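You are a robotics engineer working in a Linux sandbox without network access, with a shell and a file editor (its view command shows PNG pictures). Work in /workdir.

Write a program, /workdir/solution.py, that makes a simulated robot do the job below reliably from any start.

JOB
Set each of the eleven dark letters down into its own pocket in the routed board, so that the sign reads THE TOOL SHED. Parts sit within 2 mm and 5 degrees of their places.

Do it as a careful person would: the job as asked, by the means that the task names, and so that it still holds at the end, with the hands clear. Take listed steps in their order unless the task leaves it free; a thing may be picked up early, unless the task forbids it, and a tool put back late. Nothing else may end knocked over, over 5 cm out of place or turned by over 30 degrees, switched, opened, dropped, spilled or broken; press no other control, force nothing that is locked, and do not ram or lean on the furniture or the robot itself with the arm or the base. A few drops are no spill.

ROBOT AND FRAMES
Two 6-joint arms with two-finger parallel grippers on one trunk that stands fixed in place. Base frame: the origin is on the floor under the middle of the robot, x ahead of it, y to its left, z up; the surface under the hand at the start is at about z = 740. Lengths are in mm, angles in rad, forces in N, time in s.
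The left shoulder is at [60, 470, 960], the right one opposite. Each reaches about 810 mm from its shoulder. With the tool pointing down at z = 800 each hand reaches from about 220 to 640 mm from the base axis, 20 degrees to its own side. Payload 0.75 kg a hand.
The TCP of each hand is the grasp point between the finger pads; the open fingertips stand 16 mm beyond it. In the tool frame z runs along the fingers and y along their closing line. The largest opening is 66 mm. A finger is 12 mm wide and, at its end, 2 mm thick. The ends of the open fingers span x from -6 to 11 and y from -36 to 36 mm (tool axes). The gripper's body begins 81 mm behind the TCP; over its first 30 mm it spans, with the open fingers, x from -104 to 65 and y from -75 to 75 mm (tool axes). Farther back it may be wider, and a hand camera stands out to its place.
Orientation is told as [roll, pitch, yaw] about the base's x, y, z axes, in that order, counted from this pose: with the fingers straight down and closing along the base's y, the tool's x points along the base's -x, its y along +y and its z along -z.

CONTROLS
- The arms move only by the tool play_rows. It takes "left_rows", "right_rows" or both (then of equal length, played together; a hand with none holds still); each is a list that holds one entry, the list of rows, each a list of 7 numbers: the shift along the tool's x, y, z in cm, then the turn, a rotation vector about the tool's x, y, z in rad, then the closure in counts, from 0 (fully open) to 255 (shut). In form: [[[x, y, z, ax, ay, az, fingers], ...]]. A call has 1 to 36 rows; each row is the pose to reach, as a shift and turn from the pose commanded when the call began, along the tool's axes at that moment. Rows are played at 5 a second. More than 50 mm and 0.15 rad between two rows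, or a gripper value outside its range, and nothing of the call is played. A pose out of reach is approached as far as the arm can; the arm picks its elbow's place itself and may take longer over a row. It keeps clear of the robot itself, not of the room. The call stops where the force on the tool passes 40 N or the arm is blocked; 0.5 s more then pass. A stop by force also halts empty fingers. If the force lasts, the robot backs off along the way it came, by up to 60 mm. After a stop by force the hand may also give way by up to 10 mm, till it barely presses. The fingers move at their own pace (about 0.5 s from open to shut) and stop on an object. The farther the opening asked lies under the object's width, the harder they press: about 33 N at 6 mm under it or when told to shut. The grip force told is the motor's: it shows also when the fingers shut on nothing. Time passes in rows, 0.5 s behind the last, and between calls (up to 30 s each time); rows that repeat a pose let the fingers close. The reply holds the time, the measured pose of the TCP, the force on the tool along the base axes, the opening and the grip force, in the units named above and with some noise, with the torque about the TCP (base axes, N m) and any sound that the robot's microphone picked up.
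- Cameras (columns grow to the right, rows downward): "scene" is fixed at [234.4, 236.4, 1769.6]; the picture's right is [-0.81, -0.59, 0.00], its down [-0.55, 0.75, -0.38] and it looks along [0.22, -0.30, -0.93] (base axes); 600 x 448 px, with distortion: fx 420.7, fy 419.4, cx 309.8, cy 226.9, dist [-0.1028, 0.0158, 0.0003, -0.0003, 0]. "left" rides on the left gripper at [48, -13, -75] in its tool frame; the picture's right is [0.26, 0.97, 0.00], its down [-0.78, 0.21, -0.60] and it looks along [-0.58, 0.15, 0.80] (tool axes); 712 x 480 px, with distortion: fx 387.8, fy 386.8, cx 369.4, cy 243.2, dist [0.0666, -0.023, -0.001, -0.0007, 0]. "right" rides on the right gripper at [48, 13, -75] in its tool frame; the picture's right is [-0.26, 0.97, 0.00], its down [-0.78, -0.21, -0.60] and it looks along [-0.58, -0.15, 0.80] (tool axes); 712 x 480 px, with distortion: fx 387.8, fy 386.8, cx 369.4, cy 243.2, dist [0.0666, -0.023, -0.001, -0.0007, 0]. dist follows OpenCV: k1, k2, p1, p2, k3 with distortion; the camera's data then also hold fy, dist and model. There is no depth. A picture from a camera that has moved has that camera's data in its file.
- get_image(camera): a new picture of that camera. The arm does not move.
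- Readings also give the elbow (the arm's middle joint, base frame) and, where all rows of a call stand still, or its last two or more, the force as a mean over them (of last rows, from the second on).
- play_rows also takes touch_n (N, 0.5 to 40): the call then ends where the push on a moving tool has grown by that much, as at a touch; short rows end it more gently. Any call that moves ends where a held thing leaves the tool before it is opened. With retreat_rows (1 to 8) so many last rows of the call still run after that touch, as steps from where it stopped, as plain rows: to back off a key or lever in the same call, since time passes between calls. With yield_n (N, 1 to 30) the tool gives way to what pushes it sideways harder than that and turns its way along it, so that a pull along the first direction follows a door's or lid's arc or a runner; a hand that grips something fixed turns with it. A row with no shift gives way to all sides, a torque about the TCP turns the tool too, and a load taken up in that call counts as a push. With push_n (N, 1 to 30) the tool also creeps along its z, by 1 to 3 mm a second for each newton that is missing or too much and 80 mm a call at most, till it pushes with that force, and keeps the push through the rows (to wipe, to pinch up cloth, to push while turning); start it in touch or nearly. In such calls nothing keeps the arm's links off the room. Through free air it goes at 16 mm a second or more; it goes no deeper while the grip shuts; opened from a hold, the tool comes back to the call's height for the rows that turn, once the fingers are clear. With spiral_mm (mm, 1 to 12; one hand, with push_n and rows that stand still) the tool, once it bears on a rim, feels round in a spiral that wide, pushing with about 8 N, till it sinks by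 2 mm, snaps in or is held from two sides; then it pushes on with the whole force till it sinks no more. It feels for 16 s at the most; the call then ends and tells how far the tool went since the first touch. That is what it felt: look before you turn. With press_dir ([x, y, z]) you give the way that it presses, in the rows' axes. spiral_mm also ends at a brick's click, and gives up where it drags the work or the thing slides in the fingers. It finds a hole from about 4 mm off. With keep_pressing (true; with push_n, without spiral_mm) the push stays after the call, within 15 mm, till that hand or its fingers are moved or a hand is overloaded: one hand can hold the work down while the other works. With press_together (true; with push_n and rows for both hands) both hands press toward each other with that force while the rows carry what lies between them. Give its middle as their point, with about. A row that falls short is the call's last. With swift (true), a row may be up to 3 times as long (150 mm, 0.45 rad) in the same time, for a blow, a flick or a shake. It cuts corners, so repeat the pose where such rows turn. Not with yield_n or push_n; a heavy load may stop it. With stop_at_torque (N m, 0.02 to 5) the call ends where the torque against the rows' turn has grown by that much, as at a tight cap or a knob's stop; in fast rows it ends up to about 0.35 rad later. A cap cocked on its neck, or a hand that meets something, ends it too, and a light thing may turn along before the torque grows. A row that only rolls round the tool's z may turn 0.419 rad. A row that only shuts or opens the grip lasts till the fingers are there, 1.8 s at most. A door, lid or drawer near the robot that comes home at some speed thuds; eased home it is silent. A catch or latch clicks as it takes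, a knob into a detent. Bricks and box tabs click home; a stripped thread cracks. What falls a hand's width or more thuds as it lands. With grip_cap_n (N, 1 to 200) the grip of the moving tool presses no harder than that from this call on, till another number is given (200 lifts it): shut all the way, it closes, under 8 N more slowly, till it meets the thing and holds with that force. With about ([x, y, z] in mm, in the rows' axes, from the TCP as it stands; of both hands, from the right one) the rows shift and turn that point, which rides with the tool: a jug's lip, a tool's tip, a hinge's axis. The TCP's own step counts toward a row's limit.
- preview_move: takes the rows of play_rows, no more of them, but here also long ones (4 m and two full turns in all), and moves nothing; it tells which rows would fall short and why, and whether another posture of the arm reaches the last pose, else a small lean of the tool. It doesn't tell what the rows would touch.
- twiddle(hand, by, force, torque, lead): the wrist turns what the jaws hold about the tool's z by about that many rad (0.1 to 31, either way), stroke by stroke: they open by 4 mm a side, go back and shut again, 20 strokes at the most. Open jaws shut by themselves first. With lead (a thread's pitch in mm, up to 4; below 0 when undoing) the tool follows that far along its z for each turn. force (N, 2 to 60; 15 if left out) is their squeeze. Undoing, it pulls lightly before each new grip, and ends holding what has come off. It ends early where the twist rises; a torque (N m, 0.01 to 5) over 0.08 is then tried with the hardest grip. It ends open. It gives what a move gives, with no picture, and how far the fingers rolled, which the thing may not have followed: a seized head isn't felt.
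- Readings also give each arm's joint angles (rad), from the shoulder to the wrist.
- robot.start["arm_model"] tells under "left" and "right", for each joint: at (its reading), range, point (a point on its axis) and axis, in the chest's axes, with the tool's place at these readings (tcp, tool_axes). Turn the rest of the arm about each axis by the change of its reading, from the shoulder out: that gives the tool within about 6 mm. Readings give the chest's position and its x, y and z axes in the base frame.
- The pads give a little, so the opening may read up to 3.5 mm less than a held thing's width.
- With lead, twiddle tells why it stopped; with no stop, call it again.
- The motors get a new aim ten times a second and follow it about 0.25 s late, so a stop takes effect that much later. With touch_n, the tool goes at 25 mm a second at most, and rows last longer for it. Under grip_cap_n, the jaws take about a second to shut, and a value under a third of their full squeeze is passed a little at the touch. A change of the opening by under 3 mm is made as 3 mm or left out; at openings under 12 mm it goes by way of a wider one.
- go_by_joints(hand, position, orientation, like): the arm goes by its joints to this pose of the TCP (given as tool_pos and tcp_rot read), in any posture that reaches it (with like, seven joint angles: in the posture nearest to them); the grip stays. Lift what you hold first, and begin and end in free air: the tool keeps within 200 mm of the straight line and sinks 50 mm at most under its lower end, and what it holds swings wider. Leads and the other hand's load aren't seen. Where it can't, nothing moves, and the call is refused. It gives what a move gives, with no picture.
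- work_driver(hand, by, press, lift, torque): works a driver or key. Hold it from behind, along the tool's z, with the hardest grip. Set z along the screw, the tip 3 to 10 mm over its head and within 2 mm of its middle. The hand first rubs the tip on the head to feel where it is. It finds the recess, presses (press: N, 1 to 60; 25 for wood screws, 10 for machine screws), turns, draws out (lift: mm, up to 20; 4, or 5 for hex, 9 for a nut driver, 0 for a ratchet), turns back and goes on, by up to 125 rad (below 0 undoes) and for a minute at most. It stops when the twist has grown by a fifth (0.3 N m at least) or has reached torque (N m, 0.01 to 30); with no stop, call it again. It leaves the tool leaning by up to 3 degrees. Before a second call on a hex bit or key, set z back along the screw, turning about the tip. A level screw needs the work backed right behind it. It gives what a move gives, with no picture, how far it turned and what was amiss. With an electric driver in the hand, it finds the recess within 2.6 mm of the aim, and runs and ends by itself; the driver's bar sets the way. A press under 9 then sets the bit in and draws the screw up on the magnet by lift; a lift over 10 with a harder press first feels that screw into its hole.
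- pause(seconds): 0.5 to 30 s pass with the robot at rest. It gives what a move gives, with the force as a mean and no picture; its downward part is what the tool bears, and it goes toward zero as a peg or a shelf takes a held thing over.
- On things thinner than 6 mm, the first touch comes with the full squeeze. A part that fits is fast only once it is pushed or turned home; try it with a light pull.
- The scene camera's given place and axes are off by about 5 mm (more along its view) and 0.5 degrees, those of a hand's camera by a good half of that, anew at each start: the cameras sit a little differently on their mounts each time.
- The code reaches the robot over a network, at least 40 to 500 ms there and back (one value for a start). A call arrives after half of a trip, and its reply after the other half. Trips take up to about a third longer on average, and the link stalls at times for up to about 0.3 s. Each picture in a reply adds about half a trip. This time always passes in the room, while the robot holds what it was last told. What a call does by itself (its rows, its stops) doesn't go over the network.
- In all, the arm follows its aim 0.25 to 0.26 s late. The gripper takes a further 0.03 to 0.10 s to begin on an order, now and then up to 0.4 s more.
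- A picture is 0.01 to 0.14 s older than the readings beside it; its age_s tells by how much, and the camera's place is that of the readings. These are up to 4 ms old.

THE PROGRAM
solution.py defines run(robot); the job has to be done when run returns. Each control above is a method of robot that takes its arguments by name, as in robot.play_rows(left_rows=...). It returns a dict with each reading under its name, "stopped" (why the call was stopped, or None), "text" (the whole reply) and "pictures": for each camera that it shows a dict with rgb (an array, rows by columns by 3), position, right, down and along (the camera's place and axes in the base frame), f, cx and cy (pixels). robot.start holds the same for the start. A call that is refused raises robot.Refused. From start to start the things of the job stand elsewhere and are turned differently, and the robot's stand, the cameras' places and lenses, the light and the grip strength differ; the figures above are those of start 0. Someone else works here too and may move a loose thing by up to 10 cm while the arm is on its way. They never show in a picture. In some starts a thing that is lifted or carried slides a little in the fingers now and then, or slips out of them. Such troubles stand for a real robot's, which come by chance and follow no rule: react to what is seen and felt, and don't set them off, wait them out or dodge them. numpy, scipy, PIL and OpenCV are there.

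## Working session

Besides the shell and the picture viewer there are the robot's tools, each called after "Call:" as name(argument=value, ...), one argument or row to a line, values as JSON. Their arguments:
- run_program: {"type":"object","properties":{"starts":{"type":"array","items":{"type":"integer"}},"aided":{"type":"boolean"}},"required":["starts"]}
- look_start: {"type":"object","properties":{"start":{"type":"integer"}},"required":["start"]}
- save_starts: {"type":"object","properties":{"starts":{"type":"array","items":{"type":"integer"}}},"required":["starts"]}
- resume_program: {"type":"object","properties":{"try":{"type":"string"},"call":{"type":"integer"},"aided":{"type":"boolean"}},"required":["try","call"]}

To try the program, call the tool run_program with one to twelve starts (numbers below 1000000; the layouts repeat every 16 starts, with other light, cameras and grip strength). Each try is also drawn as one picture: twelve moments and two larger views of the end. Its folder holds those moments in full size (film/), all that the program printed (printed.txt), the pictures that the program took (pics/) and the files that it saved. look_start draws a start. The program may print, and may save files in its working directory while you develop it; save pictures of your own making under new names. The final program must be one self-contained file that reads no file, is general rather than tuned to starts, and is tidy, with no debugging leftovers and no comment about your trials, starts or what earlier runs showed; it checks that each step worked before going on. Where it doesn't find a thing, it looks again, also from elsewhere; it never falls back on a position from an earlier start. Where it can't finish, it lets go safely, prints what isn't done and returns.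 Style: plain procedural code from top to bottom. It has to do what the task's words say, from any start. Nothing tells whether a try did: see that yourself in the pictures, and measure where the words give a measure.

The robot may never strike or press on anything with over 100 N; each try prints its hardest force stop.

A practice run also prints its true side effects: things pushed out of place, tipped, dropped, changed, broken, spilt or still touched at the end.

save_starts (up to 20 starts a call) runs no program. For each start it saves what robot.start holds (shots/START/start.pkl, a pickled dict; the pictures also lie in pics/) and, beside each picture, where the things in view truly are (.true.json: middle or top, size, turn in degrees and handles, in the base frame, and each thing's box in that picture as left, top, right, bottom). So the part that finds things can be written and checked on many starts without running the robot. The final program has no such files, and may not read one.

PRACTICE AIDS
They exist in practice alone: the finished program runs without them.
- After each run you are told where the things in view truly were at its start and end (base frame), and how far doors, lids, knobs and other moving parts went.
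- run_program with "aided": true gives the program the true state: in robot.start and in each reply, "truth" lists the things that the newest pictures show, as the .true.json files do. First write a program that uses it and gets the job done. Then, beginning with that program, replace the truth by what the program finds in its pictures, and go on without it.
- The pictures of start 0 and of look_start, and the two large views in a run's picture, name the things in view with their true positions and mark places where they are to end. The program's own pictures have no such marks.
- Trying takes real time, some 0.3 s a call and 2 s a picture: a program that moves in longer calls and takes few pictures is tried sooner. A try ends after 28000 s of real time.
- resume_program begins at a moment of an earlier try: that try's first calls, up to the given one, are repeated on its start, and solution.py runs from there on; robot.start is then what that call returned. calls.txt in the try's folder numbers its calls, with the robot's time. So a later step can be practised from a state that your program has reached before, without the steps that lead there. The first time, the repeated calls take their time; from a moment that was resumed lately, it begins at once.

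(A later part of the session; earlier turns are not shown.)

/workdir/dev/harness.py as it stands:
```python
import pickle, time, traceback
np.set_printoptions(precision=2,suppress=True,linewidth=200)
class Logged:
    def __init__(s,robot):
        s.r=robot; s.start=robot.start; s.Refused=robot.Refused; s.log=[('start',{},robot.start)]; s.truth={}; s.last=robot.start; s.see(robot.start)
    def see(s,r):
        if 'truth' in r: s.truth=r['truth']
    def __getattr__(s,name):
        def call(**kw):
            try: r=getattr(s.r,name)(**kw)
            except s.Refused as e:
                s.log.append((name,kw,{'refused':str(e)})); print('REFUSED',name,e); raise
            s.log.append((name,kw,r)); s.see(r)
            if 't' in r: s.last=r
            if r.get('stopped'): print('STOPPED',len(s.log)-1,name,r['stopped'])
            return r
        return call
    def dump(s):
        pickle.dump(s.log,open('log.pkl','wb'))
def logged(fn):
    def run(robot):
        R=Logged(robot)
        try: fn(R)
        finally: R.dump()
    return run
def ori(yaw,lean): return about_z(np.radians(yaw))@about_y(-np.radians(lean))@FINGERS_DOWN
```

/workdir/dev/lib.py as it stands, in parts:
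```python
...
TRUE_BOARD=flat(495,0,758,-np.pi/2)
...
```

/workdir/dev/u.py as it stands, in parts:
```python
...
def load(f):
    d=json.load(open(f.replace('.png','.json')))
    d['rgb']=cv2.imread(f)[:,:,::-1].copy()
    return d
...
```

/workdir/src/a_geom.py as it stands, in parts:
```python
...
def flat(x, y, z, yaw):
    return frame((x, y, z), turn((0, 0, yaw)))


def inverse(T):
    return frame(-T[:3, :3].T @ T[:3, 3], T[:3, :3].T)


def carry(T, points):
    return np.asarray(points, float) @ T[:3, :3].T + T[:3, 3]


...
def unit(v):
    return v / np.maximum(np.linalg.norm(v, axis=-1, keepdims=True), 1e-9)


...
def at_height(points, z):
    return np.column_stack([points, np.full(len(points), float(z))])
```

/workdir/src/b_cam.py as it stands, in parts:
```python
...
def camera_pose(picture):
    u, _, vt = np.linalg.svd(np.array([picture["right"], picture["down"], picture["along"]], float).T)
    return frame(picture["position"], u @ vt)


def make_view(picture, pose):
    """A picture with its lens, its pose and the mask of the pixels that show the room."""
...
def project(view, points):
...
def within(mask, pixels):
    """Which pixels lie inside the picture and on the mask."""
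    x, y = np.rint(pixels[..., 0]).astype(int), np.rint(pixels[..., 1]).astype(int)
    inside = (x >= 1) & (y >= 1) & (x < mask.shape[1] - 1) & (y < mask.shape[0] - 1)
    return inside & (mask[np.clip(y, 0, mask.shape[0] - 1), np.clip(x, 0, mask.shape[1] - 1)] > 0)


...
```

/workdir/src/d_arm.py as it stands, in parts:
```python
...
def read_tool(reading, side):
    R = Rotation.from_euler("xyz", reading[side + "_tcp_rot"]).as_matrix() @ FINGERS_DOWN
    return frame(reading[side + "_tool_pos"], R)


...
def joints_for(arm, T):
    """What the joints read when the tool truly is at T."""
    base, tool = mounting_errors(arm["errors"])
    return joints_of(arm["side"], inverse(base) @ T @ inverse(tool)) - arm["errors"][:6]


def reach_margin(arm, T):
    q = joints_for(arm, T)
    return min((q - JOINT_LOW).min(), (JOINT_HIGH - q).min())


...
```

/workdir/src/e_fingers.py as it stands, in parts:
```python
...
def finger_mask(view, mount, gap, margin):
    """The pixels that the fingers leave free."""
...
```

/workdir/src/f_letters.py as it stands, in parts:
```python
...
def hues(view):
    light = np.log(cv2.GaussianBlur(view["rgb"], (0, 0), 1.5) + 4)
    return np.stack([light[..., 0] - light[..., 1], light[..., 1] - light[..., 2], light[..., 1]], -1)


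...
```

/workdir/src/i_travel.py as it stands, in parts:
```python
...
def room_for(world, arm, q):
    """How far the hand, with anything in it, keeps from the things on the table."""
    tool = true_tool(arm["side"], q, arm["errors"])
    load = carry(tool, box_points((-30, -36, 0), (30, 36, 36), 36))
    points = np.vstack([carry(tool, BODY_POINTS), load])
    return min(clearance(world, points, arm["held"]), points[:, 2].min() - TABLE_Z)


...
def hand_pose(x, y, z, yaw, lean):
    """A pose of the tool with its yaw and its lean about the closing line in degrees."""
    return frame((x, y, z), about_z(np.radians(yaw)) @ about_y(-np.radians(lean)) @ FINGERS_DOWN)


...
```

Call:
run_program(
  starts=[1,2],
  aided=true,
)

```text
start 1: the program ran to its end; ended at 278 s after 195 calls; force stops 0; side effects: none; picture: runs/012_start1/film.png
truly, at the start (base frame, mm): t-shaped letter middle [533.0, -281.0, 749.0], turned -85.0 degrees; h-shaped letter middle [407.0, 276.0, 749.0], turned -135.0 degrees; e-shaped letter middle [457.0, -379.0, 749.0], turned -27.0 degrees; t-shaped letter middle [490.0, 353.0, 749.0], turned 172.0 degrees; o-shaped letter middle [664.0, 285.0, 749.0], turned -42.0 degrees; o-shaped letter middle [682.0, -369.0, 749.0], turned -135.0 degrees; l-shaped letter middle [397.0, 383.0, 749.0], turned 100.0 degrees; s-shaped letter middle [454.0, -278.0, 749.0], turned -84.0 degrees; h-shaped letter middle [567.0, -373.0, 749.0], turned 32.0 degrees; e-shaped letter middle [552.0, 256.0, 749.0], turned -123.0 degrees; d-shaped letter middle [612.0, -273.0, 749.0], turned -154.0 degrees; routed sign board middle [495.0, 0.0, 749.0], turned -90.0 degrees
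truly, at the end (base frame, mm): t-shaped letter middle [530.0, -11.0, 761.0], turned -90.0 degrees; h-shaped letter middle [531.0, 99.0, 761.0], turned 90.0 degrees; t-shaped letter middle [531.0, 143.0, 761.0], turned -90.0 degrees; o-shaped letter middle [664.0, 285.0, 749.0], turned -42.0 degrees; o-shaped letter middle [530.0, -55.0, 761.0], turned -90.0 degrees; l-shaped letter middle [397.0, 383.0, 749.0], turned 100.0 degrees; s-shaped letter middle [459.0, 66.0, 761.0], turned -90.0 degrees; e-shaped letter middle [531.0, 55.0, 761.0], turned -90.0 degrees; d-shaped letter middle [612.0, -273.0, 749.0], turned -154.0 degrees; radio module middle [463.0, 538.0, 758.0], turned -90.0 degrees; motor driver middle [517.0, 538.0, 760.0], turned -90.0 degrees; motor driver middle [517.0, 583.0, 760.0], turned -90.0 degrees
21 -0.01 -0.13]
    SEEKS 1
    board 185 [0.8  0.45 0.07] [ 0.04  0.04 -0.04]
    hold 0.64 101 gap 45.0 [-0.01 -0.06 -0.02] [0.   0.04 0.03]
    after seen [-0.33 -0.27  3.39] [ 0.31  0.05 -0.14]
    push F[-3.3 -4.6  4.4] [-0.1  -0.28  0.59] [ 0.29 -0.26  0.19]
    TRUTH [458.0, 66.0, 761.0] -90.0 0 IN
== 8 H right 46 -20 call 159
    above [-0.74 -0.6   4.53] [ 0.06 -0.38  0.04]
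    seen 0.66 176 [ 1.02  0.14 -1.74] [-0.69  0.16  0.36]
    down [ 1.22 -0.55  2.32] [ 0.02 -0.14 -0.44]
    settled True [0.93 0.02 0.81] [ 0.   -0.15 -0.05]
    gap 45.0 of 46 23.8
    closed [0.94 0.01 0.6 ] [ 0.09 -0.09 -0.01]
    hold 0.79 151 gap 45.0 [ 0.12 -0.1  -1.33] [0.31 0.79 0.06]
    board 243 [ 0.4   0.61 -0.24] [-0.21  0.07  0.15]
    hold 0.73 115 gap 45.0 [ 0.03  0.06 -0.14] [-0.09  0.01 -0.05]
    hover [-1.24 -1.29 23.26] [-0.22 -0.12  0.16]
    near [-1.01 -0.64  6.64] [-0.23 -0.02  0.16]
    near [0.04 0.51 9.02] [-0.06 -0.02 -0.  ]
    down F[3.7 4.3 3.8] [-0.56 -0.61  1.09] [ 0.15 -0.05 -0.03]
    SEEKS 0
    board 202 [ 0.33  0.44 -0.23] [-0.2   0.07  0.1 ]
    hold 0.66 123 gap 45.0 [ 0.12  0.11 -0.18] [-0.07  0.64 -0.08]
    after seen [-0.44 -0.61  1.31] [ 0.79 -0.14 -0.02]
    push F[-14.  -13.3   9.7] [ 0.21  0.29 -0.92] [ 0.74 -0.03  0.02]
    TRUTH [458.0, 22.0, 761.0] 89.0 0 IN
== 9 E right 46 -16 call 176
    above [-1.14 -0.78  1.17] [-0.15  0.41  0.16]
    seen 0.65 192 [ 0.87 -0.42  0.21] [-0.04 -0.85  0.22]
    down [-1.76 -0.98 -0.46] [0.06 0.56 0.08]
    settled True [-0.65 -0.29 -1.12] [-0.18  0.13 -0.51]
    gap 45.3 of 46 24.2
    closed [ 0.16 -0.2  -1.  ] [-0.15 -0.03 -0.54]
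    hold 0.78 171 gap 45.3 [-0.57 -0.07  0.23] [ 0.05 -0.8  -0.44]
    board 174 [ 0.5   0.5  -0.09] [-0.18  0.19  0.07]
    hold 0.69 129 gap 45.3 [ 0.1  -0.01 -0.11] [-0.05  0.02 -0.03]
    hover [ 1.1   1.32 28.4 ] [ 0.17 -0.59  0.14]
    near [-0.36  0.13  9.85] [ 0.12 -0.11  0.02]
    down F[-16.4 -15.    4.9] [0.54 0.53 4.35] [ 0.17 -0.07  0.14]
    seek [-0.43 -0.42] F[-7.  -7.9  5.9] [0.64 0.53 4.35] [ 0.17 -0.07  0.14]
    seek [-0.92 -0.84] F[-6.1 -7.6  5.6] [0.71 0.64 4.36] [0.23 0.03 0.17]
    seek [-1.52 -1.34] F[2.9 3.8 2.4] [0.54 0.24 2.87] [0.28 0.03 0.05]
    SEEKS 3
    board 147 [ 0.3   0.06 -0.52] [ 0.1   0.37 -0.07]
    hold 0.50 88 gap 45.3 [ 0.33 -0.07 -0.37] [ 0.1  -0.09  0.12]
    after seen [0.33 0.17 2.9 ] [ 0.46  0.35 -0.17]
    push F[-2.  -1.7  8.7] [ 0.66  0.89 -0.25] [ 0.66 -0.05 -0.3 ]
    TRUTH [459.0, -22.0, 761.0] -91.0 0 IN

start 2: the program ran to its end; ended at 330 s after 217 calls; force stops 0; side effects: none; picture: runs/012_start2/film.png
truly, at the start (base frame, mm): t-shaped letter middle [434.0, -250.0, 749.0], turned -69.0 degrees; h-shaped letter middle [377.0, 279.0, 749.0], turned -113.0 degrees; e-shaped letter middle [346.0, -312.0, 749.0], turned 20.0 degrees; t-shaped letter middle [463.0, 288.0, 749.0], turned -168.0 degrees; o-shaped letter middle [624.0, 308.0, 749.0], turned -97.0 degrees; o-shaped letter middle [649.0, -361.0, 749.0], turned -106.0 degrees; l-shaped letter middle [447.0, 359.0, 749.0], turned 85.0 degrees; s-shaped letter middle [345.0, -200.0, 749.0], turned -49.0 degrees; h-shaped letter middle [614.0, -297.0, 749.0], turned -5.0 degrees; e-shaped letter middle [547.0, 270.0, 749.0], turned -97.0 degrees; d-shaped letter middle [709.0, -254.0, 749.0], turned -141.0 degrees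; routed sign board middle [495.0, 0.0, 749.0], turned -90.0 degrees
truly, at the end (base frame, mm): t-shaped letter middle [531.0, -12.0, 761.0], turned -90.0 degrees; h-shaped letter middle [532.0, 98.0, 761.0], turned 90.0 degrees; e-shaped letter middle [459.0, -22.0, 761.0], turned -90.0 degrees; t-shaped letter middle [531.0, 143.0, 761.0], turned -90.0 degrees; o-shaped letter middle [624.0, 308.0, 749.0], turned -97.0 degrees; o-shaped letter middle [531.0, -55.0, 761.0], turned -90.0 degrees; l-shaped letter middle [447.0, 359.0, 749.0], turned 85.0 degrees; h-shaped letter middle [459.0, 22.0, 761.0], turned 90.0 degrees; e-shaped letter middle [531.0, 54.0, 761.0], turned -90.0 degrees; d-shaped letter middle [709.0, -254.0, 749.0], turned -141.0 degrees; radio module middle [463.0, 537.0, 758.0], turned -90.0 degrees; motor driver middle [463.0, 582.0, 760.0], turned -90.0 degrees; motor driver middle [517.0, 537.0, 760.0], turned -90.0 degrees; motor driver middle [517.0, 582.0, 760.0], turned -90.0 degrees; motor driver middle [463.0, 627.0, 760.0], turned -90.0 degrees
hold 0.72 152 gap 44.8 [ 0.04 -0.01  0.63] [0.21 0.55 0.41]
    board 244 [-0.09 -0.07 -0.35] [-0.14 -0.03  0.09]
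    hold 0.69 112 gap 44.8 [ 0.05  0.03 -0.2 ] [-0.11  0.06 -0.01]
    hover [-0.59  0.96 25.85] [ 0.11 -0.11  0.26]
    near [-1.15  0.85  9.29] [-0.01 -0.12  0.44]
    near [-0.55 -0.35  7.19] [ 0.15  0.03 -0.1 ]
    down F[-15.5 -14.7   4.4] [ 0.57 -0.78  3.85] [-0.19 -0.02 -0.11]
    seek [-0.45  0.62] F[-18.  -17.9   5.1] [0.74 0.85 4.27] [-0.08 -0.12  0.03]
    seek [-1.03 -0.05] F[-2.7 -4.2  7.1] [0.83 0.92 4.12] [-0.19 -0.23  0.11]
    seek [-1.73 -0.76] F[9.1 8.8 7.4] [0.72 0.9  3.96] [ 0.1  -0.02  0.06]
    seek [-2.18 -1.39] F[12.5 11.9  7. ] [0.68 0.4  3.69] [ 0.2  -0.13 -0.22]
    seek [-2.82 -1.87] F[-0.3  0.   1.6] [-0.53 -0.59  1.8 ] [-0.03 -0.02 -0.24]
    SEEKS 5
    board 207 [ 0.19 -0.02 -0.19] [-0.1   0.05  0.05]
    hold 0.70 109 gap 44.8 [ 0.06  0.06 -0.32] [-0.03  0.02 -0.07]
    after seen [-0.22 -0.55  2.27] [ 0.03  0.   -0.22]
    push F[2.9 3.8 3.1] [ 0.25 -0.07 -0.47] [ 0.24 -0.27 -0.33]
    TRUTH [459.0, 21.0, 761.0] 90.0 0 IN
== 9 E right 46 -16 call 195
    above [-1.07 -0.8   0.7 ] [-0.17 -0.06 -0.07]
    seen 0.58 189 [ 0.87  0.36 -0.92] [ 0.04 -0.18  0.32]
    down [ 0.63  0.63 -0.19] [-0.04  0.32  0.  ]
    settled True [ 0.63  0.63 -0.19] [-0.04  0.32  0.  ]
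    gap 44.8 of 46 32.9
    closed [ 1.03  0.81 -0.5 ] [0.06 0.17 0.1 ]
    hold 0.69 167 gap 44.8 [ 0.41 -0.13 -0.38] [ 0.61 -0.42 -0.04]
    board 165 [ 0.41 -0.3  -0.09] [ 0.15  0.11 -0.06]
    hold 0.57 98 gap 44.8 [-0.11 -0.08  0.13] [-0.1  -0.08  0.15]
    hover [-0.74 -0.48 26.22] [ 0.32 -0.24 -0.21]
    near [-0.64  0.7   8.22] [0.15 0.13 0.27]
    near [ 0.76 -0.06  8.08] [ 0.02 -0.08 -0.2 ]
    near [-0.77 -1.02  8.05] [-0.32  0.2   0.01]
    near [-0.07  0.04  8.18] [ 0.03 -0.2   0.34]
    down F[-8.8 -9.3  5.6] [-0.22  1.02  4.69] [ 0.13 -0.09  0.08]
    seek [ 0.18 -0.82] F[-7.6 -8.1  4.9] [0.69 0.64 4.61] [ 0.19 -0.09 -0.04]
    seek [-0.36 -1.33] F[-8.8 -9.4  6.4] [0.77 0.65 4.52] [ 0.2   0.02 -0.06]
    seek [-1.   -1.82] F[-0.8 -1.8  7.3] [0.76 0.58 4.35] [ 0.31  0.13 -0.15]
    seek [-1.49 -2.2 ] F[2.5 2.6 1.5] [-0.25 -0.58  0.84] [ 0.3   0.07 -0.41]
    SEEKS 4
    board 147 [ 0.22 -0.24 -0.21] [-0.02  0.26  0.06]
    hold 0.57 96 gap 44.8 [0.06 0.04 0.03] [0.05 0.08 0.09]
    after seen [-0.39 -0.58  0.69] [ 0.21  0.31 -0.37]
    push F[ 0.3 -0.7  9.1] [ 0.37  0.03 -0.39] [ 0.38  0.14 -0.31]
    TRUTH [459.0, -22.0, 761.0] -90.0 0 IN
```

```bash
cd /workdir; for s in 1 2; do grep -E "==|SEEKS|TRUTH|STOP" runs/012_start$s/printed.txt | cut -c1-120| tr '\n' ' ' | sed 's/==/\n==/g'; done; grep -E "==|down F|seek|push|after" runs/012_start2/printed.txt | head -90
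```

```text
== 0 T left 46 -8 call 22     SEEKS 1     TRUTH [530.0, 143.0, 761.0] -90.0 0 IN 
== 1 H left 32 -12 call 43     SEEKS 1     TRUTH [531.0, 99.0, 761.0] 90.0 0 IN 
== 2 E left 46 -20 call 61     SEEKS 1     TRUTH [531.0, 54.0, 761.0] -90.0 0 IN 
== 3 T right 46 -32 call 102     SEEKS 1     TRUTH [530.0, -12.0, 761.0] -90.0 0 IN 
== 4 O right 46 -28 call 123     SEEKS 0     TRUTH [530.0, -55.0, 761.0] -90.0 0 IN 
== 7 S right 46 -32 call 139     SEEKS 1     TRUTH [458.0, 66.0, 761.0] -90.0 0 IN 
== 8 H right 46 -20 call 159     SEEKS 0     TRUTH [458.0, 22.0, 761.0] 89.0 0 IN 
== 9 E right 46 -16 call 176     SEEKS 3     TRUTH [459.0, -22.0, 761.0] -91.0 0 IN 
== 0 T left 46 -8 call 22     SEEKS 0     TRUTH [531.0, 143.0, 761.0] -90.0 0 IN 
== 1 H left 32 -12 call 37     SEEKS 0     TRUTH [532.0, 98.0, 761.0] 90.0 0 IN 
== 2 E left 46 -24 call 53     SEEKS 1     TRUTH [532.0, 54.0, 761.0] -90.0 0 IN 
== 3 T right 46 -32 call 94     SEEKS 0     TRUTH [531.0, -12.0, 761.0] -90.0 0 IN 
== 4 O right 32 -20 call 111     SEEKS 22     TRUTH [531.0, -55.0, 761.0] -90.0 0 IN 
== 7 S right 46 -32 call 156     SEEKS 0     TRUTH [459.0, 66.0, 761.0] 90.0 0 IN 
== 8 H right 46 -20 call 172     SEEKS 5     TRUTH [459.0, 21.0, 761.0] 90.0 0 IN 
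== 9 E right 46 -16 call 195     SEEKS 4     TRUTH [459.0, -22.0, 761.0] -90.0 0 IN == 0 T left 46 -8 call 22
    down F[-9.1  6.2  3.6] [ 1.15 -0.56  3.46] [ 0.24 -0.37 -0.08]
    after seen [ 1.32 -0.44  3.46] [ 0.16 -0.33 -0.16]
    push F[-9.7  8.2 11.6] [ 2.33 -0.56  3.07] [ 0.04 -0.61 -0.07]
== 1 H left 32 -12 call 37
    down F[ 3.7 -3.5  5.2] [-0.86 -0.36  3.05] [ 0.01  0.16 -0.29]
    after seen [-0.72  0.19  3.44] [-0.25 -0.09 -0.19]
    push F[-15.4  13.5   8.8] [ 0.33 -0.42 -0.25] [-0.31 -0.2  -0.02]
== 2 E left 46 -24 call 53
    down F[-1.1  1.3  3.3] [0.83 0.28 5.63] [-0.11 -0.2   0.1 ]
    seek [-0.67 -0.23] F[ 5.4 -3.6  2.3] [-0.04  0.57  3.02] [-0.1  -0.1   0.18]
    after seen [0.34 0.5  2.92] [0.12 0.26 0.17]
    push F[10.2 -6.4 10.1] [ 0.58 -0.59 -0.74] [-0.39 -0.01  0.03]
== 3 T right 46 -32 call 94
    down F[2.4 1.9 3.4] [-0.39 -0.71  3.12] [-0.19  0.14 -0.06]
    after seen [-0.17 -0.31  2.83] [-0.15  0.2   0.09]
    push F[ 0.6 -0.9  9.8] [0.71 0.82 2.08] [ 0.13 -0.11  0.2 ]
== 4 O right 32 -20 call 111
    down F[-10.9 -11.2   5. ] [ 0.33 -0.65  5.24] [-0.21  0.07 -0.1 ]
    seek [-0.26  0.52] F[-2.8 -3.   5.7] [ 1.16 -0.25  5.25] [-0.21 -0.05 -0.1 ]
    seek [-1.17  0.72] F[4.4 4.7 6.8] [ 1.31 -0.18  5.26] [-0.22 -0.22 -0.16]
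    seek [-2.25  0.89] F[ 9.5 11.7  8.4] [ 1.36 -0.1   5.28] [-0.22 -0.39 -0.17]
    seek [-3.22  1.06] F[11.  11.5  6.1] [ 1.31 -0.03  5.36] [ 0.15 -0.86  0.23]
    seek [-4.35  0.92] F[10.7 11.5  5.5] [ 1.01 -0.22  5.36] [ 0.26 -0.86  0.16]
    seek [-5.26  1.11] F[7.6 7.4 5.9] [ 0.91 -0.23  5.36] [ 0.25 -0.86  0.16]
    seek [-6.    1.24] F[6.3 4.2 5.1] [ 0.88 -0.2   5.65] [ 0.26 -0.75  0.16]
    seek [-6.    1.24] F[12.5 11.1  5.2] [ 0.48 -0.46  5.55] [ 0.4  -0.75 -0.37]
    seek [-6.    1.53] F[7.6 5.5 4. ] [-0.03 -0.7   5.54] [ 0.24 -0.75 -0.36]
    seek [-5.85  2.39] F[-1.4 -4.5  5. ] [-1.42 -0.82  5.19] [-0.02 -0.46 -0.17]
    seek [-4.76  3.48] F[-14.4 -17.1   4.5] [-1.16 -0.03  5.36] [-0.23 -0.34 -0.12]
    seek [-4.07  3.63] F[-4.4 -5.8  4.1] [-0.92  0.39  5.17] [-0.12 -0.45 -0.08]
    seek [-2.98  3.35] F[-2.4 -4.1  5.7] [-0.96  0.48  5.15] [-0.23 -0.34 -0.12]
    seek [-2.53  2.58] F[ 8.7 10.6  8.5] [-0.08  1.07  4.5 ] [-0.01 -0.51  0.3 ]
    seek [-2.67  1.82] F[10.4 12.6  7.6] [-0.18  1.07  4.59] [-0.01 -0.51  0.3 ]
    seek [-3.01  0.87] F[0.3 1.3 6.1] [-0.21  0.96  4.62] [ 0.04 -0.75  0.37]
    seek [-2.92  0.38] F[1.6 2.6 5. ] [-0.3   1.    4.54] [ 0.26 -0.75  0.38]
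    seek [-2.56 -0.23] F[5.  6.6 4.7] [-0.27  0.99  4.55] [ 0.25 -0.87  0.38]
    seek [-2.72 -1.1 ] F[5.4 6.3 5.3] [-0.3   0.9   4.54] [ 0.26 -0.75  0.38]
    seek [-2.   -0.91] F[-11.1 -11.5   3.1] [-0.77  0.17  4.78] [ 0.15 -0.23 -0.16]
    seek [-2.19 -0.07] F[0.6 0.7 3.9] [-0.77  0.15  4.57] [ 0.15 -0.23 -0.27]
    seek [-0.67  0.33] F[4.9 6.4 3. ] [-0.35 -0.1   1.78] [ 0.15 -0.23 -0.28]
    after seen [-0.32 -0.23  1.84] [ 0.24 -0.29 -0.35]
    push F[-14.8 -16.7   5.8] [-0.07 -0.09 -0.45] [ 0.24 -0.4  -0.43]
== 7 S right 46 -32 call 156
    down F[-0.8 -1.1  4.4] [-0.6   0.03  2.51] [-0.03  0.17  0.01]
    after seen [-0.45  0.05  2.87] [ 0.01  0.15 -0.02]
    push F[ 7.4  3.6 11.9] [-0.01  0.88 -0.92] [ 0.47  0.14 -0.16]
== 8 H right 46 -20 call 172
    down F[-15.5 -14.7   4.4] [ 0.57 -0.78  3.85] [-0.19 -0.02 -0.11]
    seek [-0.45  0.62] F[-18.  -17.9   5.1] [0.74 0.85 4.27] [-0.08 -0.12  0.03]
    seek [-1.03 -0.05] F[-2.7 -4.2  7.1] [0.83 0.92 4.12] [-0.19 -0.23  0.11]
    seek [-1.73 -0.76] F[9.1 8.8 7.4] [0.72 0.9  3.96] [ 0.1  -0.02  0.06]
    seek [-2.18 -1.39] F[12.5 11.9  7. ] [0.68 0.4  3.69] [ 0.2  -0.13 -0.22]
    seek [-2.82 -1.87] F[-0.3  0.   1.6] [-0.53 -0.59  1.8 ] [-0.03 -0.02 -0.24]
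    after seen [-0.22 -0.55  2.27] [ 0.03  0.   -0.22]
    push F[2.9 3.8 3.1] [ 0.25 -0.07 -0.47] [ 0.24 -0.27 -0.33]
== 9 E right 46 -16 call 195
    down F[-8.8 -9.3  5.6] [-0.22  1.02  4.69] [ 0.13 -0.09  0.08]
    seek [ 0.18 -0.82] F[-7.6 -8.1  4.9] [0.69 0.64 4.61] [ 0.19 -0.09 -0.04]
    seek [-0.36 -1.33] F[-8.8 -9.4  6.4] [0.77 0.65 4.52] [ 0.2   0.02 -0.06]
    seek [-1.   -1.82] F[-0.8 -1.8  7.3] [0.76 0.58 4.35] [ 0.31  0.13 -0.15]
    seek [-1.49 -2.2 ] F[2.5 2.6 1.5] [-0.25 -0.58  0.84] [ 0.3   0.07 -0.41]
    after seen [-0.39 -0.58  0.69] [ 0.21  0.31 -0.37]
    push F[ 0.3 -0.7  9.1] [ 0.37  0.03 -0.39] [ 0.38  0.14 -0.31]
```

```bash
cd /workdir/dev; cat > p6.py <<'EOF'
from lib import *
def pts(kind):
    if kind=='t':
        u,w=np.meshgrid(np.arange(290,630,8.),np.arange(-460,460,8.)); P=np.stack([u.ravel(),w.ravel(),np.full(u.size,740.)],1); b=carry(inverse(TRUE_BOARD),P)
        return P[((abs(b[:,0])>215)|(abs(b[:,1])>115))]
    u,w=np.meshgrid(np.arange(-170,171,5.),[-70,-65,-5,0,5,65,70]); return carry(TRUE_BOARD,at_height(np.c_[u.ravel(),w.ravel()],0))
for run in ('012_start1','012_start2'):
    L=pickle.load(open(f'/workdir/runs/{run}/log.pkl','rb')); last=L[0][2]
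    for i,(n,kw,r) in enumerate(L):
        if n!='get_image': last=r; continue
        h=kw['camera']
        if h=='left': continue
        v=make_view(r['pictures'][h],camera_pose(r['pictures'][h])); v['free']=finger_mask(v,inverse(read_tool(last,h))@v['pose'],last[h+'_finger_gap'],25)
        H=hues(v); o=[]
        for k in 'tb':
            px=project(v,pts(k)); px=np.rint(px[within(v['free'],px)]).astype(int)
            o.append(np.median(H[px[:,1],px[:,0]],0) if len(px)>20 else np.full(3,np.nan))
        if i<160: print(run,i,o[0],o[1],o[1]-o[0])
EOF
python3 p6.py
```

```text
012_start1 85 [0.23 0.32 4.57] [0.13 0.34 5.1 ] [-0.1   0.02  0.52]
012_start1 87 [0.24 0.33 4.53] [0.14 0.35 5.05] [-0.1   0.02  0.52]
012_start1 89 [0.24 0.33 4.5 ] [0.14 0.35 5.06] [-0.1   0.02  0.56]
012_start1 91 [0.21 0.28 4.67] [0.13 0.33 5.1 ] [-0.08  0.04  0.43]
012_start1 93 [0.24 0.33 4.38] [0.13 0.33 5.03] [-0.11 -0.    0.65]
012_start1 95 [0.23 0.32 4.39] [0.15 0.35 5.14] [-0.09  0.03  0.75]
012_start1 97 [0.22 0.31 4.74] [0.14 0.35 5.03] [-0.07  0.04  0.29]
012_start1 99 [0.2  0.29 4.79] [0.14 0.32 5.06] [-0.06  0.03  0.27]
012_start1 101 [0.22 0.3  4.51] [0.15 0.36 4.89] [-0.08  0.05  0.38]
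012_start1 104 [0.22 0.29 4.46] [nan nan nan] [nan nan nan]
012_start1 108 [0.22 0.29 4.57] [nan nan nan] [nan nan nan]
012_start1 110 [0.21 0.29 4.74] [0.14 0.34 5.13] [-0.07  0.05  0.4 ]
012_start1 118 [nan nan nan] [0.14 0.34 5.08] [nan nan nan]
012_start1 122 [0.21 0.29 4.71] [0.14 0.34 5.11] [-0.07  0.05  0.4 ]
012_start1 124 [0.21 0.28 4.45] [nan nan nan] [nan nan nan]
012_start1 129 [0.21 0.28 4.55] [nan nan nan] [nan nan nan]
012_start1 131 [0.23 0.31 4.54] [0.14 0.33 5.02] [-0.09  0.02  0.48]
012_start1 134 [nan nan nan] [0.14 0.34 5.03] [nan nan nan]
012_start1 138 [0.23 0.3  4.58] [0.14 0.34 5.02] [-0.08  0.04  0.43]
012_start1 140 [0.22 0.29 4.42] [nan nan nan] [nan nan nan]
012_start1 144 [0.22 0.29 4.54] [nan nan nan] [nan nan nan]
012_start1 146 [0.22 0.29 4.69] [0.15 0.34 4.99] [-0.07  0.05  0.3 ]
012_start1 154 [0.22 0.29 4.73] [0.14 0.34 5.04] [-0.07  0.05  0.31]
012_start1 158 [0.22 0.29 4.63] [0.15 0.35 4.96] [-0.07  0.06  0.33]
012_start2 77 [0.23 0.33 4.58] [0.15 0.35 5.22] [-0.08  0.02  0.64]
012_start2 79 [0.23 0.33 4.63] [0.16 0.37 5.09] [-0.07  0.04  0.46]
012_start2 81 [0.24 0.33 4.47] [0.16 0.37 5.06] [-0.08  0.04  0.59]
012_start2 83 [0.21 0.29 4.76] [0.14 0.33 5.12] [-0.07  0.04  0.36]
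012_start2 85 [0.24 0.32 4.44] [0.15 0.36 5.06] [-0.09  0.03  0.61]
012_start2 87 [0.24 0.32 4.54] [0.15 0.35 5.11] [-0.08  0.03  0.58]
012_start2 89 [0.21 0.31 4.95] [0.15 0.35 5.25] [-0.05  0.04  0.3 ]
012_start2 91 [0.2  0.29 4.87] [0.14 0.32 5.21] [-0.06  0.04  0.34]
012_start2 93 [0.23 0.3  4.74] [0.15 0.34 5.11] [-0.08  0.04  0.37]
012_start2 96 [0.23 0.3  4.62] [nan nan nan] [nan nan nan]
012_start2 100 [0.23 0.3  4.5 ] [nan nan nan] [nan nan nan]
012_start2 102 [nan nan nan] [0.15 0.34 5.25] [nan nan nan]
012_start2 106 [nan nan nan] [0.15 0.34 5.26] [nan nan nan]
012_start2 110 [0.21 0.29 4.88] [0.15 0.34 5.28] [-0.06  0.05  0.39]
012_start2 113 [0.21 0.28 4.74] [nan nan nan] [nan nan nan]
012_start2 120 [0.2  0.28 4.78] [nan nan nan] [nan nan nan]
012_start2 122 [nan nan nan] [0.15 0.34 5.2 ] [nan nan nan]
012_start2 151 [nan nan nan] [0.15 0.35 5.19] [nan nan nan]
012_start2 155 [nan nan nan] [0.15 0.35 5.15] [nan nan nan]
012_start2 157 [0.23 0.29 4.48] [nan nan nan] [nan nan nan]
```

```bash
cd /workdir/dev; cat > p7.py <<'EOF'
from lib import *
import itertools
L=pickle.load(open('/workdir/runs/012_start1/log.pkl','rb')); st=L[0][2]
h='right'; mount=inverse(read_tool(st,h))@camera_pose(st['pictures'][h]); v=make_view(st['pictures'][h],mount); free=finger_mask(v,mount,66,14)
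arm=dict(side=h,errors=np.zeros(18),held=None); world=dict(board=TRUE_BOARD,card=flat(635,-90,740,-np.pi/2),letters=[])
G=np.array([(x,y,749) for x in range(290,811,20) for y in range(-480,21,20) if (y<-130 or x<400) and (x<660 or y<-150)],float)
ring=np.array([(22*np.cos(a),22*np.sin(a),z) for a in np.arange(8)*np.pi/4 for z in (-9,9)])
C=[]
for x,y,z,yaw,lean in itertools.product(range(300,661,60),range(-420,-50,60),(900,950),(0,40,80,-30),(-28,-15,0,12)):
    T=hand_pose(x,y,z,yaw,lean)
    if reach_margin(arm,T)<0.12 or room_for(world,arm,joints_for(arm,T))<40: continue
    v['pose']=T@mount; d=G-v['pose'][:3,3]
    ok=(within(free,project(v,G[:,None]+ring)).mean(1)>0.93)&(388/(d@v['pose'][:3,2])>1.15)&(-unit(d)[:,2]>np.cos(np.radians(52)))
    C.append(((x,y,z,yaw,lean),ok))
print(len(C),len(G))
M=np.array([c[1] for c in C]); rng=np.random.default_rng(0)
for n in (4,5,6):
    best=(0,None)
    for rep in range(12):
        S=list(rng.integers(len(C),size=n))
        for it in range(4):
            for k in range(n):
                cov=M[[s for i,s in enumerate(S) if i!=k]].any(0); S[k]=((M|cov).sum(1)+0.02*M.sum(1)).argmax()
        sc=M[S].any(0).mean()
        if sc>best[0]: best=(sc,S)
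    print(n,best[0],sorted(C[s][0] for s in best[1])); print('  miss',G[~M[best[1]].any(0)][:14,:2].astype(int).tolist())
EOF
python3 p7.py
```

```text
1009 526
4 0.8859315589353612 [(300, -120, 950, 40, -28), (360, -360, 950, 80, -28), (540, -300, 950, 80, -28), (540, -240, 900, 0, -15)]
  miss [[290, -480], [290, -460], [290, -400], [290, -380], [290, -360], [290, -60], [290, -40], [290, -20], [290, 0], [290, 20], [310, -480], [310, -460], [310, -40], [310, -20]]
5 0.9372623574144486 [(300, -240, 950, 40, -28), (300, -120, 950, 80, -28), (480, -360, 950, -30, -28), (540, -300, 950, 80, -28), (540, -240, 900, 0, -15)]
  miss [[350, -320], [430, -440], [450, -460], [490, -140], [630, -360], [630, -340], [650, -480], [650, -360], [670, -480], [670, -360], [770, -480], [790, -480], [790, -460], [790, -360]]
6 0.9809885931558935 [(300, -240, 950, 40, -28), (300, -180, 950, 80, -28), (420, -360, 900, -30, -28), (540, -360, 950, 80, -28), (600, -420, 900, 40, -15), (600, -240, 950, 80, 12)]
  miss [[350, 20], [370, 20], [390, 20], [710, -440], [750, -160], [770, -160], [790, -160], [810, -480], [810, -280], [810, -160]]
```

```bash
cd /workdir; ls -la . src dev runs | head -120; wc -l src/*.py dev/x2.py dev/harness.py dev/lib.py; cat dev/build.sh
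```

```text
.:
total 88
drwxr-xr-x  9 agent agent  4096 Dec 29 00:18 .
drwxr-xr-x 22 root  root   4096 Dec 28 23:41 ..
drwxr-xr-x  2 agent agent  4096 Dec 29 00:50 __pycache__
drwxr-xr-x  2 agent agent  4096 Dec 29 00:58 dev
drwxr-xr-x  2 agent agent  4096 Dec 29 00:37 pics
drwxr-xr-x 22 agent agent  4096 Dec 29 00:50 runs
drwxr-xr-x 18 agent agent  4096 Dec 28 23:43 shots
-rw-r--r--  1 agent agent 52196 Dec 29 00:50 solution.py
drwxr-xr-x  2 agent agent  4096 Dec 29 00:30 src
drwxr-xr-x  3 agent agent  4096 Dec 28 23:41 start0

dev:
total 183008
drwxr-xr-x 2 agent agent      4096 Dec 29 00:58 .
drwxr-xr-x 9 agent agent      4096 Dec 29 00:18 ..
-rw-r--r-- 1 agent agent      5929 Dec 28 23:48 ba.py
-rw-r--r-- 1 agent agent      3472 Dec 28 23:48 ba_cams.pkl
-rw-r--r-- 1 agent agent      1406 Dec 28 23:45 base0.py
-rw-r--r-- 1 agent agent      1223 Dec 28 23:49 base1.py
-rw-r--r-- 1 agent agent    858797 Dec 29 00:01 boardfits.pkl
-rwxr-xr-x 1 agent agent       251 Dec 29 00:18 build.sh
-rw-r--r-- 1 agent agent 186344763 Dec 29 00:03 ds.pkl
-rw-r--r-- 1 agent agent      1116 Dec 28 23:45 e1.py
-rw-r--r-- 1 agent agent       949 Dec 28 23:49 e2.py
-rw-r--r-- 1 agent agent      2464 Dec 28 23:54 e3.py
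-rw-r--r-- 1 agent agent      4603 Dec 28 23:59 fing.py
-rw-r--r-- 1 agent agent      1047 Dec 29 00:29 harness.py
-rw-r--r-- 1 agent agent      1403 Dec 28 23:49 kin.py
-rw-r--r-- 1 agent agent      1637 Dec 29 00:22 lib.py
-rw-r--r-- 1 agent agent       403 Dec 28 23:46 mont.py
-rw-r--r-- 1 agent agent      4565 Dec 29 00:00 mounts.pkl
-rw-r--r-- 1 agent agent       662 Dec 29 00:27 p1.py
-rw-r--r-- 1 agent agent      1104 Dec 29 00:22 p2.py
-rw-r--r-- 1 agent agent      1099 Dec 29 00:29 p3.py
-rw-r--r-- 1 agent agent       693 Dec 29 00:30 p4.py
-rw-r--r-- 1 agent agent       680 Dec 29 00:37 p5.py
-rw-r--r-- 1 agent agent      1077 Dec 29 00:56 p6.py
-rw-r--r-- 1 agent agent      1588 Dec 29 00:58 p7.py
-rw-r--r-- 1 agent agent       585 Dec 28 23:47 t1.py
-rw-r--r-- 1 agent agent       517 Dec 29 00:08 t10.py
-rw-r--r-- 1 agent agent      2217 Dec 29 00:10 t11.py
-rw-r--r-- 1 agent agent      1245 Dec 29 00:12 t12.py
-rw-r--r-- 1 agent agent       375 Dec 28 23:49 t2.py
-rw-r--r-- 1 agent agent       833 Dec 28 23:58 t3.py
-rw-r--r-- 1 agent agent     17603 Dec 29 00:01 t4.out
-rw-r--r-- 1 agent agent      1289 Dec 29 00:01 t4.py
-rw-r--r-- 1 agent agent      1454 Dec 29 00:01 t5.py
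-rw-r--r-- 1 agent agent      1484 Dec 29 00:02 t6.py
-rw-r--r-- 1 agent agent       656 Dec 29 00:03 t7.py
-rw-r--r-- 1 agent agent      1753 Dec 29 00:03 t8.py
-rw-r--r-- 1 agent agent      1591 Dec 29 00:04 t9.py
-rw-r--r-- 1 agent agent      1506 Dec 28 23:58 u.py
-rw-r--r-- 1 agent agent      1298 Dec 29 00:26 x1.py
-rw-r--r-- 1 agent agent      7190 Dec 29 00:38 x2.py

runs:
total 88
drwxr-xr-x 22 agent agent 4096 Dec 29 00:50 .
drwxr-xr-x  9 agent agent 4096 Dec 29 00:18 ..
drwxr-xr-x  3 agent agent 4096 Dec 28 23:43 002_start1
drwxr-xr-x  4 agent agent 4096 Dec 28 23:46 003_start0
drwxr-xr-x  4 agent agent 4096 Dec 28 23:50 004_start0
drwxr-xr-x  4 agent agent 4096 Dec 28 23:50 004_start1
drwxr-xr-x  4 agent agent 4096 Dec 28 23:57 005_start1
drwxr-xr-x  4 agent agent 4096 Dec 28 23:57 005_start11
drwxr-xr-x  4 agent agent 4096 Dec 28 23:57 005_start13
drwxr-xr-x  4 agent agent 4096 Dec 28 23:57 005_start4
drwxr-xr-x  4 agent agent 4096 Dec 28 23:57 005_start6
drwxr-xr-x  4 agent agent 4096 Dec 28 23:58 005_start9
drwxr-xr-x  4 agent agent 4096 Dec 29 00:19 006_start0
drwxr-xr-x  4 agent agent 4096 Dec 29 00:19 006_start1
drwxr-xr-x  4 agent agent 4096 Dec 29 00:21 007_start0
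drwxr-xr-x  4 agent agent 4096 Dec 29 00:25 008_start0
drwxr-xr-x  4 agent agent 4096 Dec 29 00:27 009_start0
drwxr-xr-x  4 agent agent 4096 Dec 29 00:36 010_start1
drwxr-xr-x  4 agent agent 4096 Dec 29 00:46 011_start1
drwxr-xr-x  4 agent agent 4096 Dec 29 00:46 011_start2
drwxr-xr-x  4 agent agent 4096 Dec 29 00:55 012_start1
drwxr-xr-x  4 agent agent 4096 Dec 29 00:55 012_start2

src:
total 72
drwxr-xr-x 2 agent agent 4096 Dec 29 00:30 .
drwxr-xr-x 9 agent agent 4096 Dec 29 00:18 ..
-rw-r--r-- 1 agent agent 4299 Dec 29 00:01 a_geom.py
-rw-r--r-- 1 agent agent 5888 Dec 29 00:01 b_cam.py
-rw-r--r-- 1 agent agent 3121 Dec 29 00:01 c_board.py
-rw-r--r-- 1 agent agent 3974 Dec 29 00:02 d_arm.py
-rw-r--r-- 1 agent agent 3023 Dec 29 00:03 e_fingers.py
-rw-r--r-- 1 agent agent 8701 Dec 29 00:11 f_letters.py
-rw-r--r-- 1 agent agent 4621 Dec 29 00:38 g_motion.py
-rw-r--r-- 1 agent agent 5368 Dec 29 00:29 h_plan.py
-rw-r--r-- 1 agent agent 4967 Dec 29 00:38 i_travel.py
  118 src/a_geom.py
  120 src/b_cam.py
   68 src/c_board.py
   91 src/d_arm.py
   58 src/e_fingers.py
  179 src/f_letters.py
  109 src/g_motion.py
  120 src/h_plan.py
  111 src/i_travel.py
  109 dev/x2.py
   26 dev/harness.py
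   25 dev/lib.py
 1134 total
#!/bin/bash
# build.sh [experiment file]: concatenates the sources into solution.py
cd /workdir
if [ -n "$1" ]; then cat src/[a-y]_*.py $1 > solution.py; else cat src/[a-z]_*.py > solution.py; fi
python3 -m py_compile solution.py && wc -l solution.py
```

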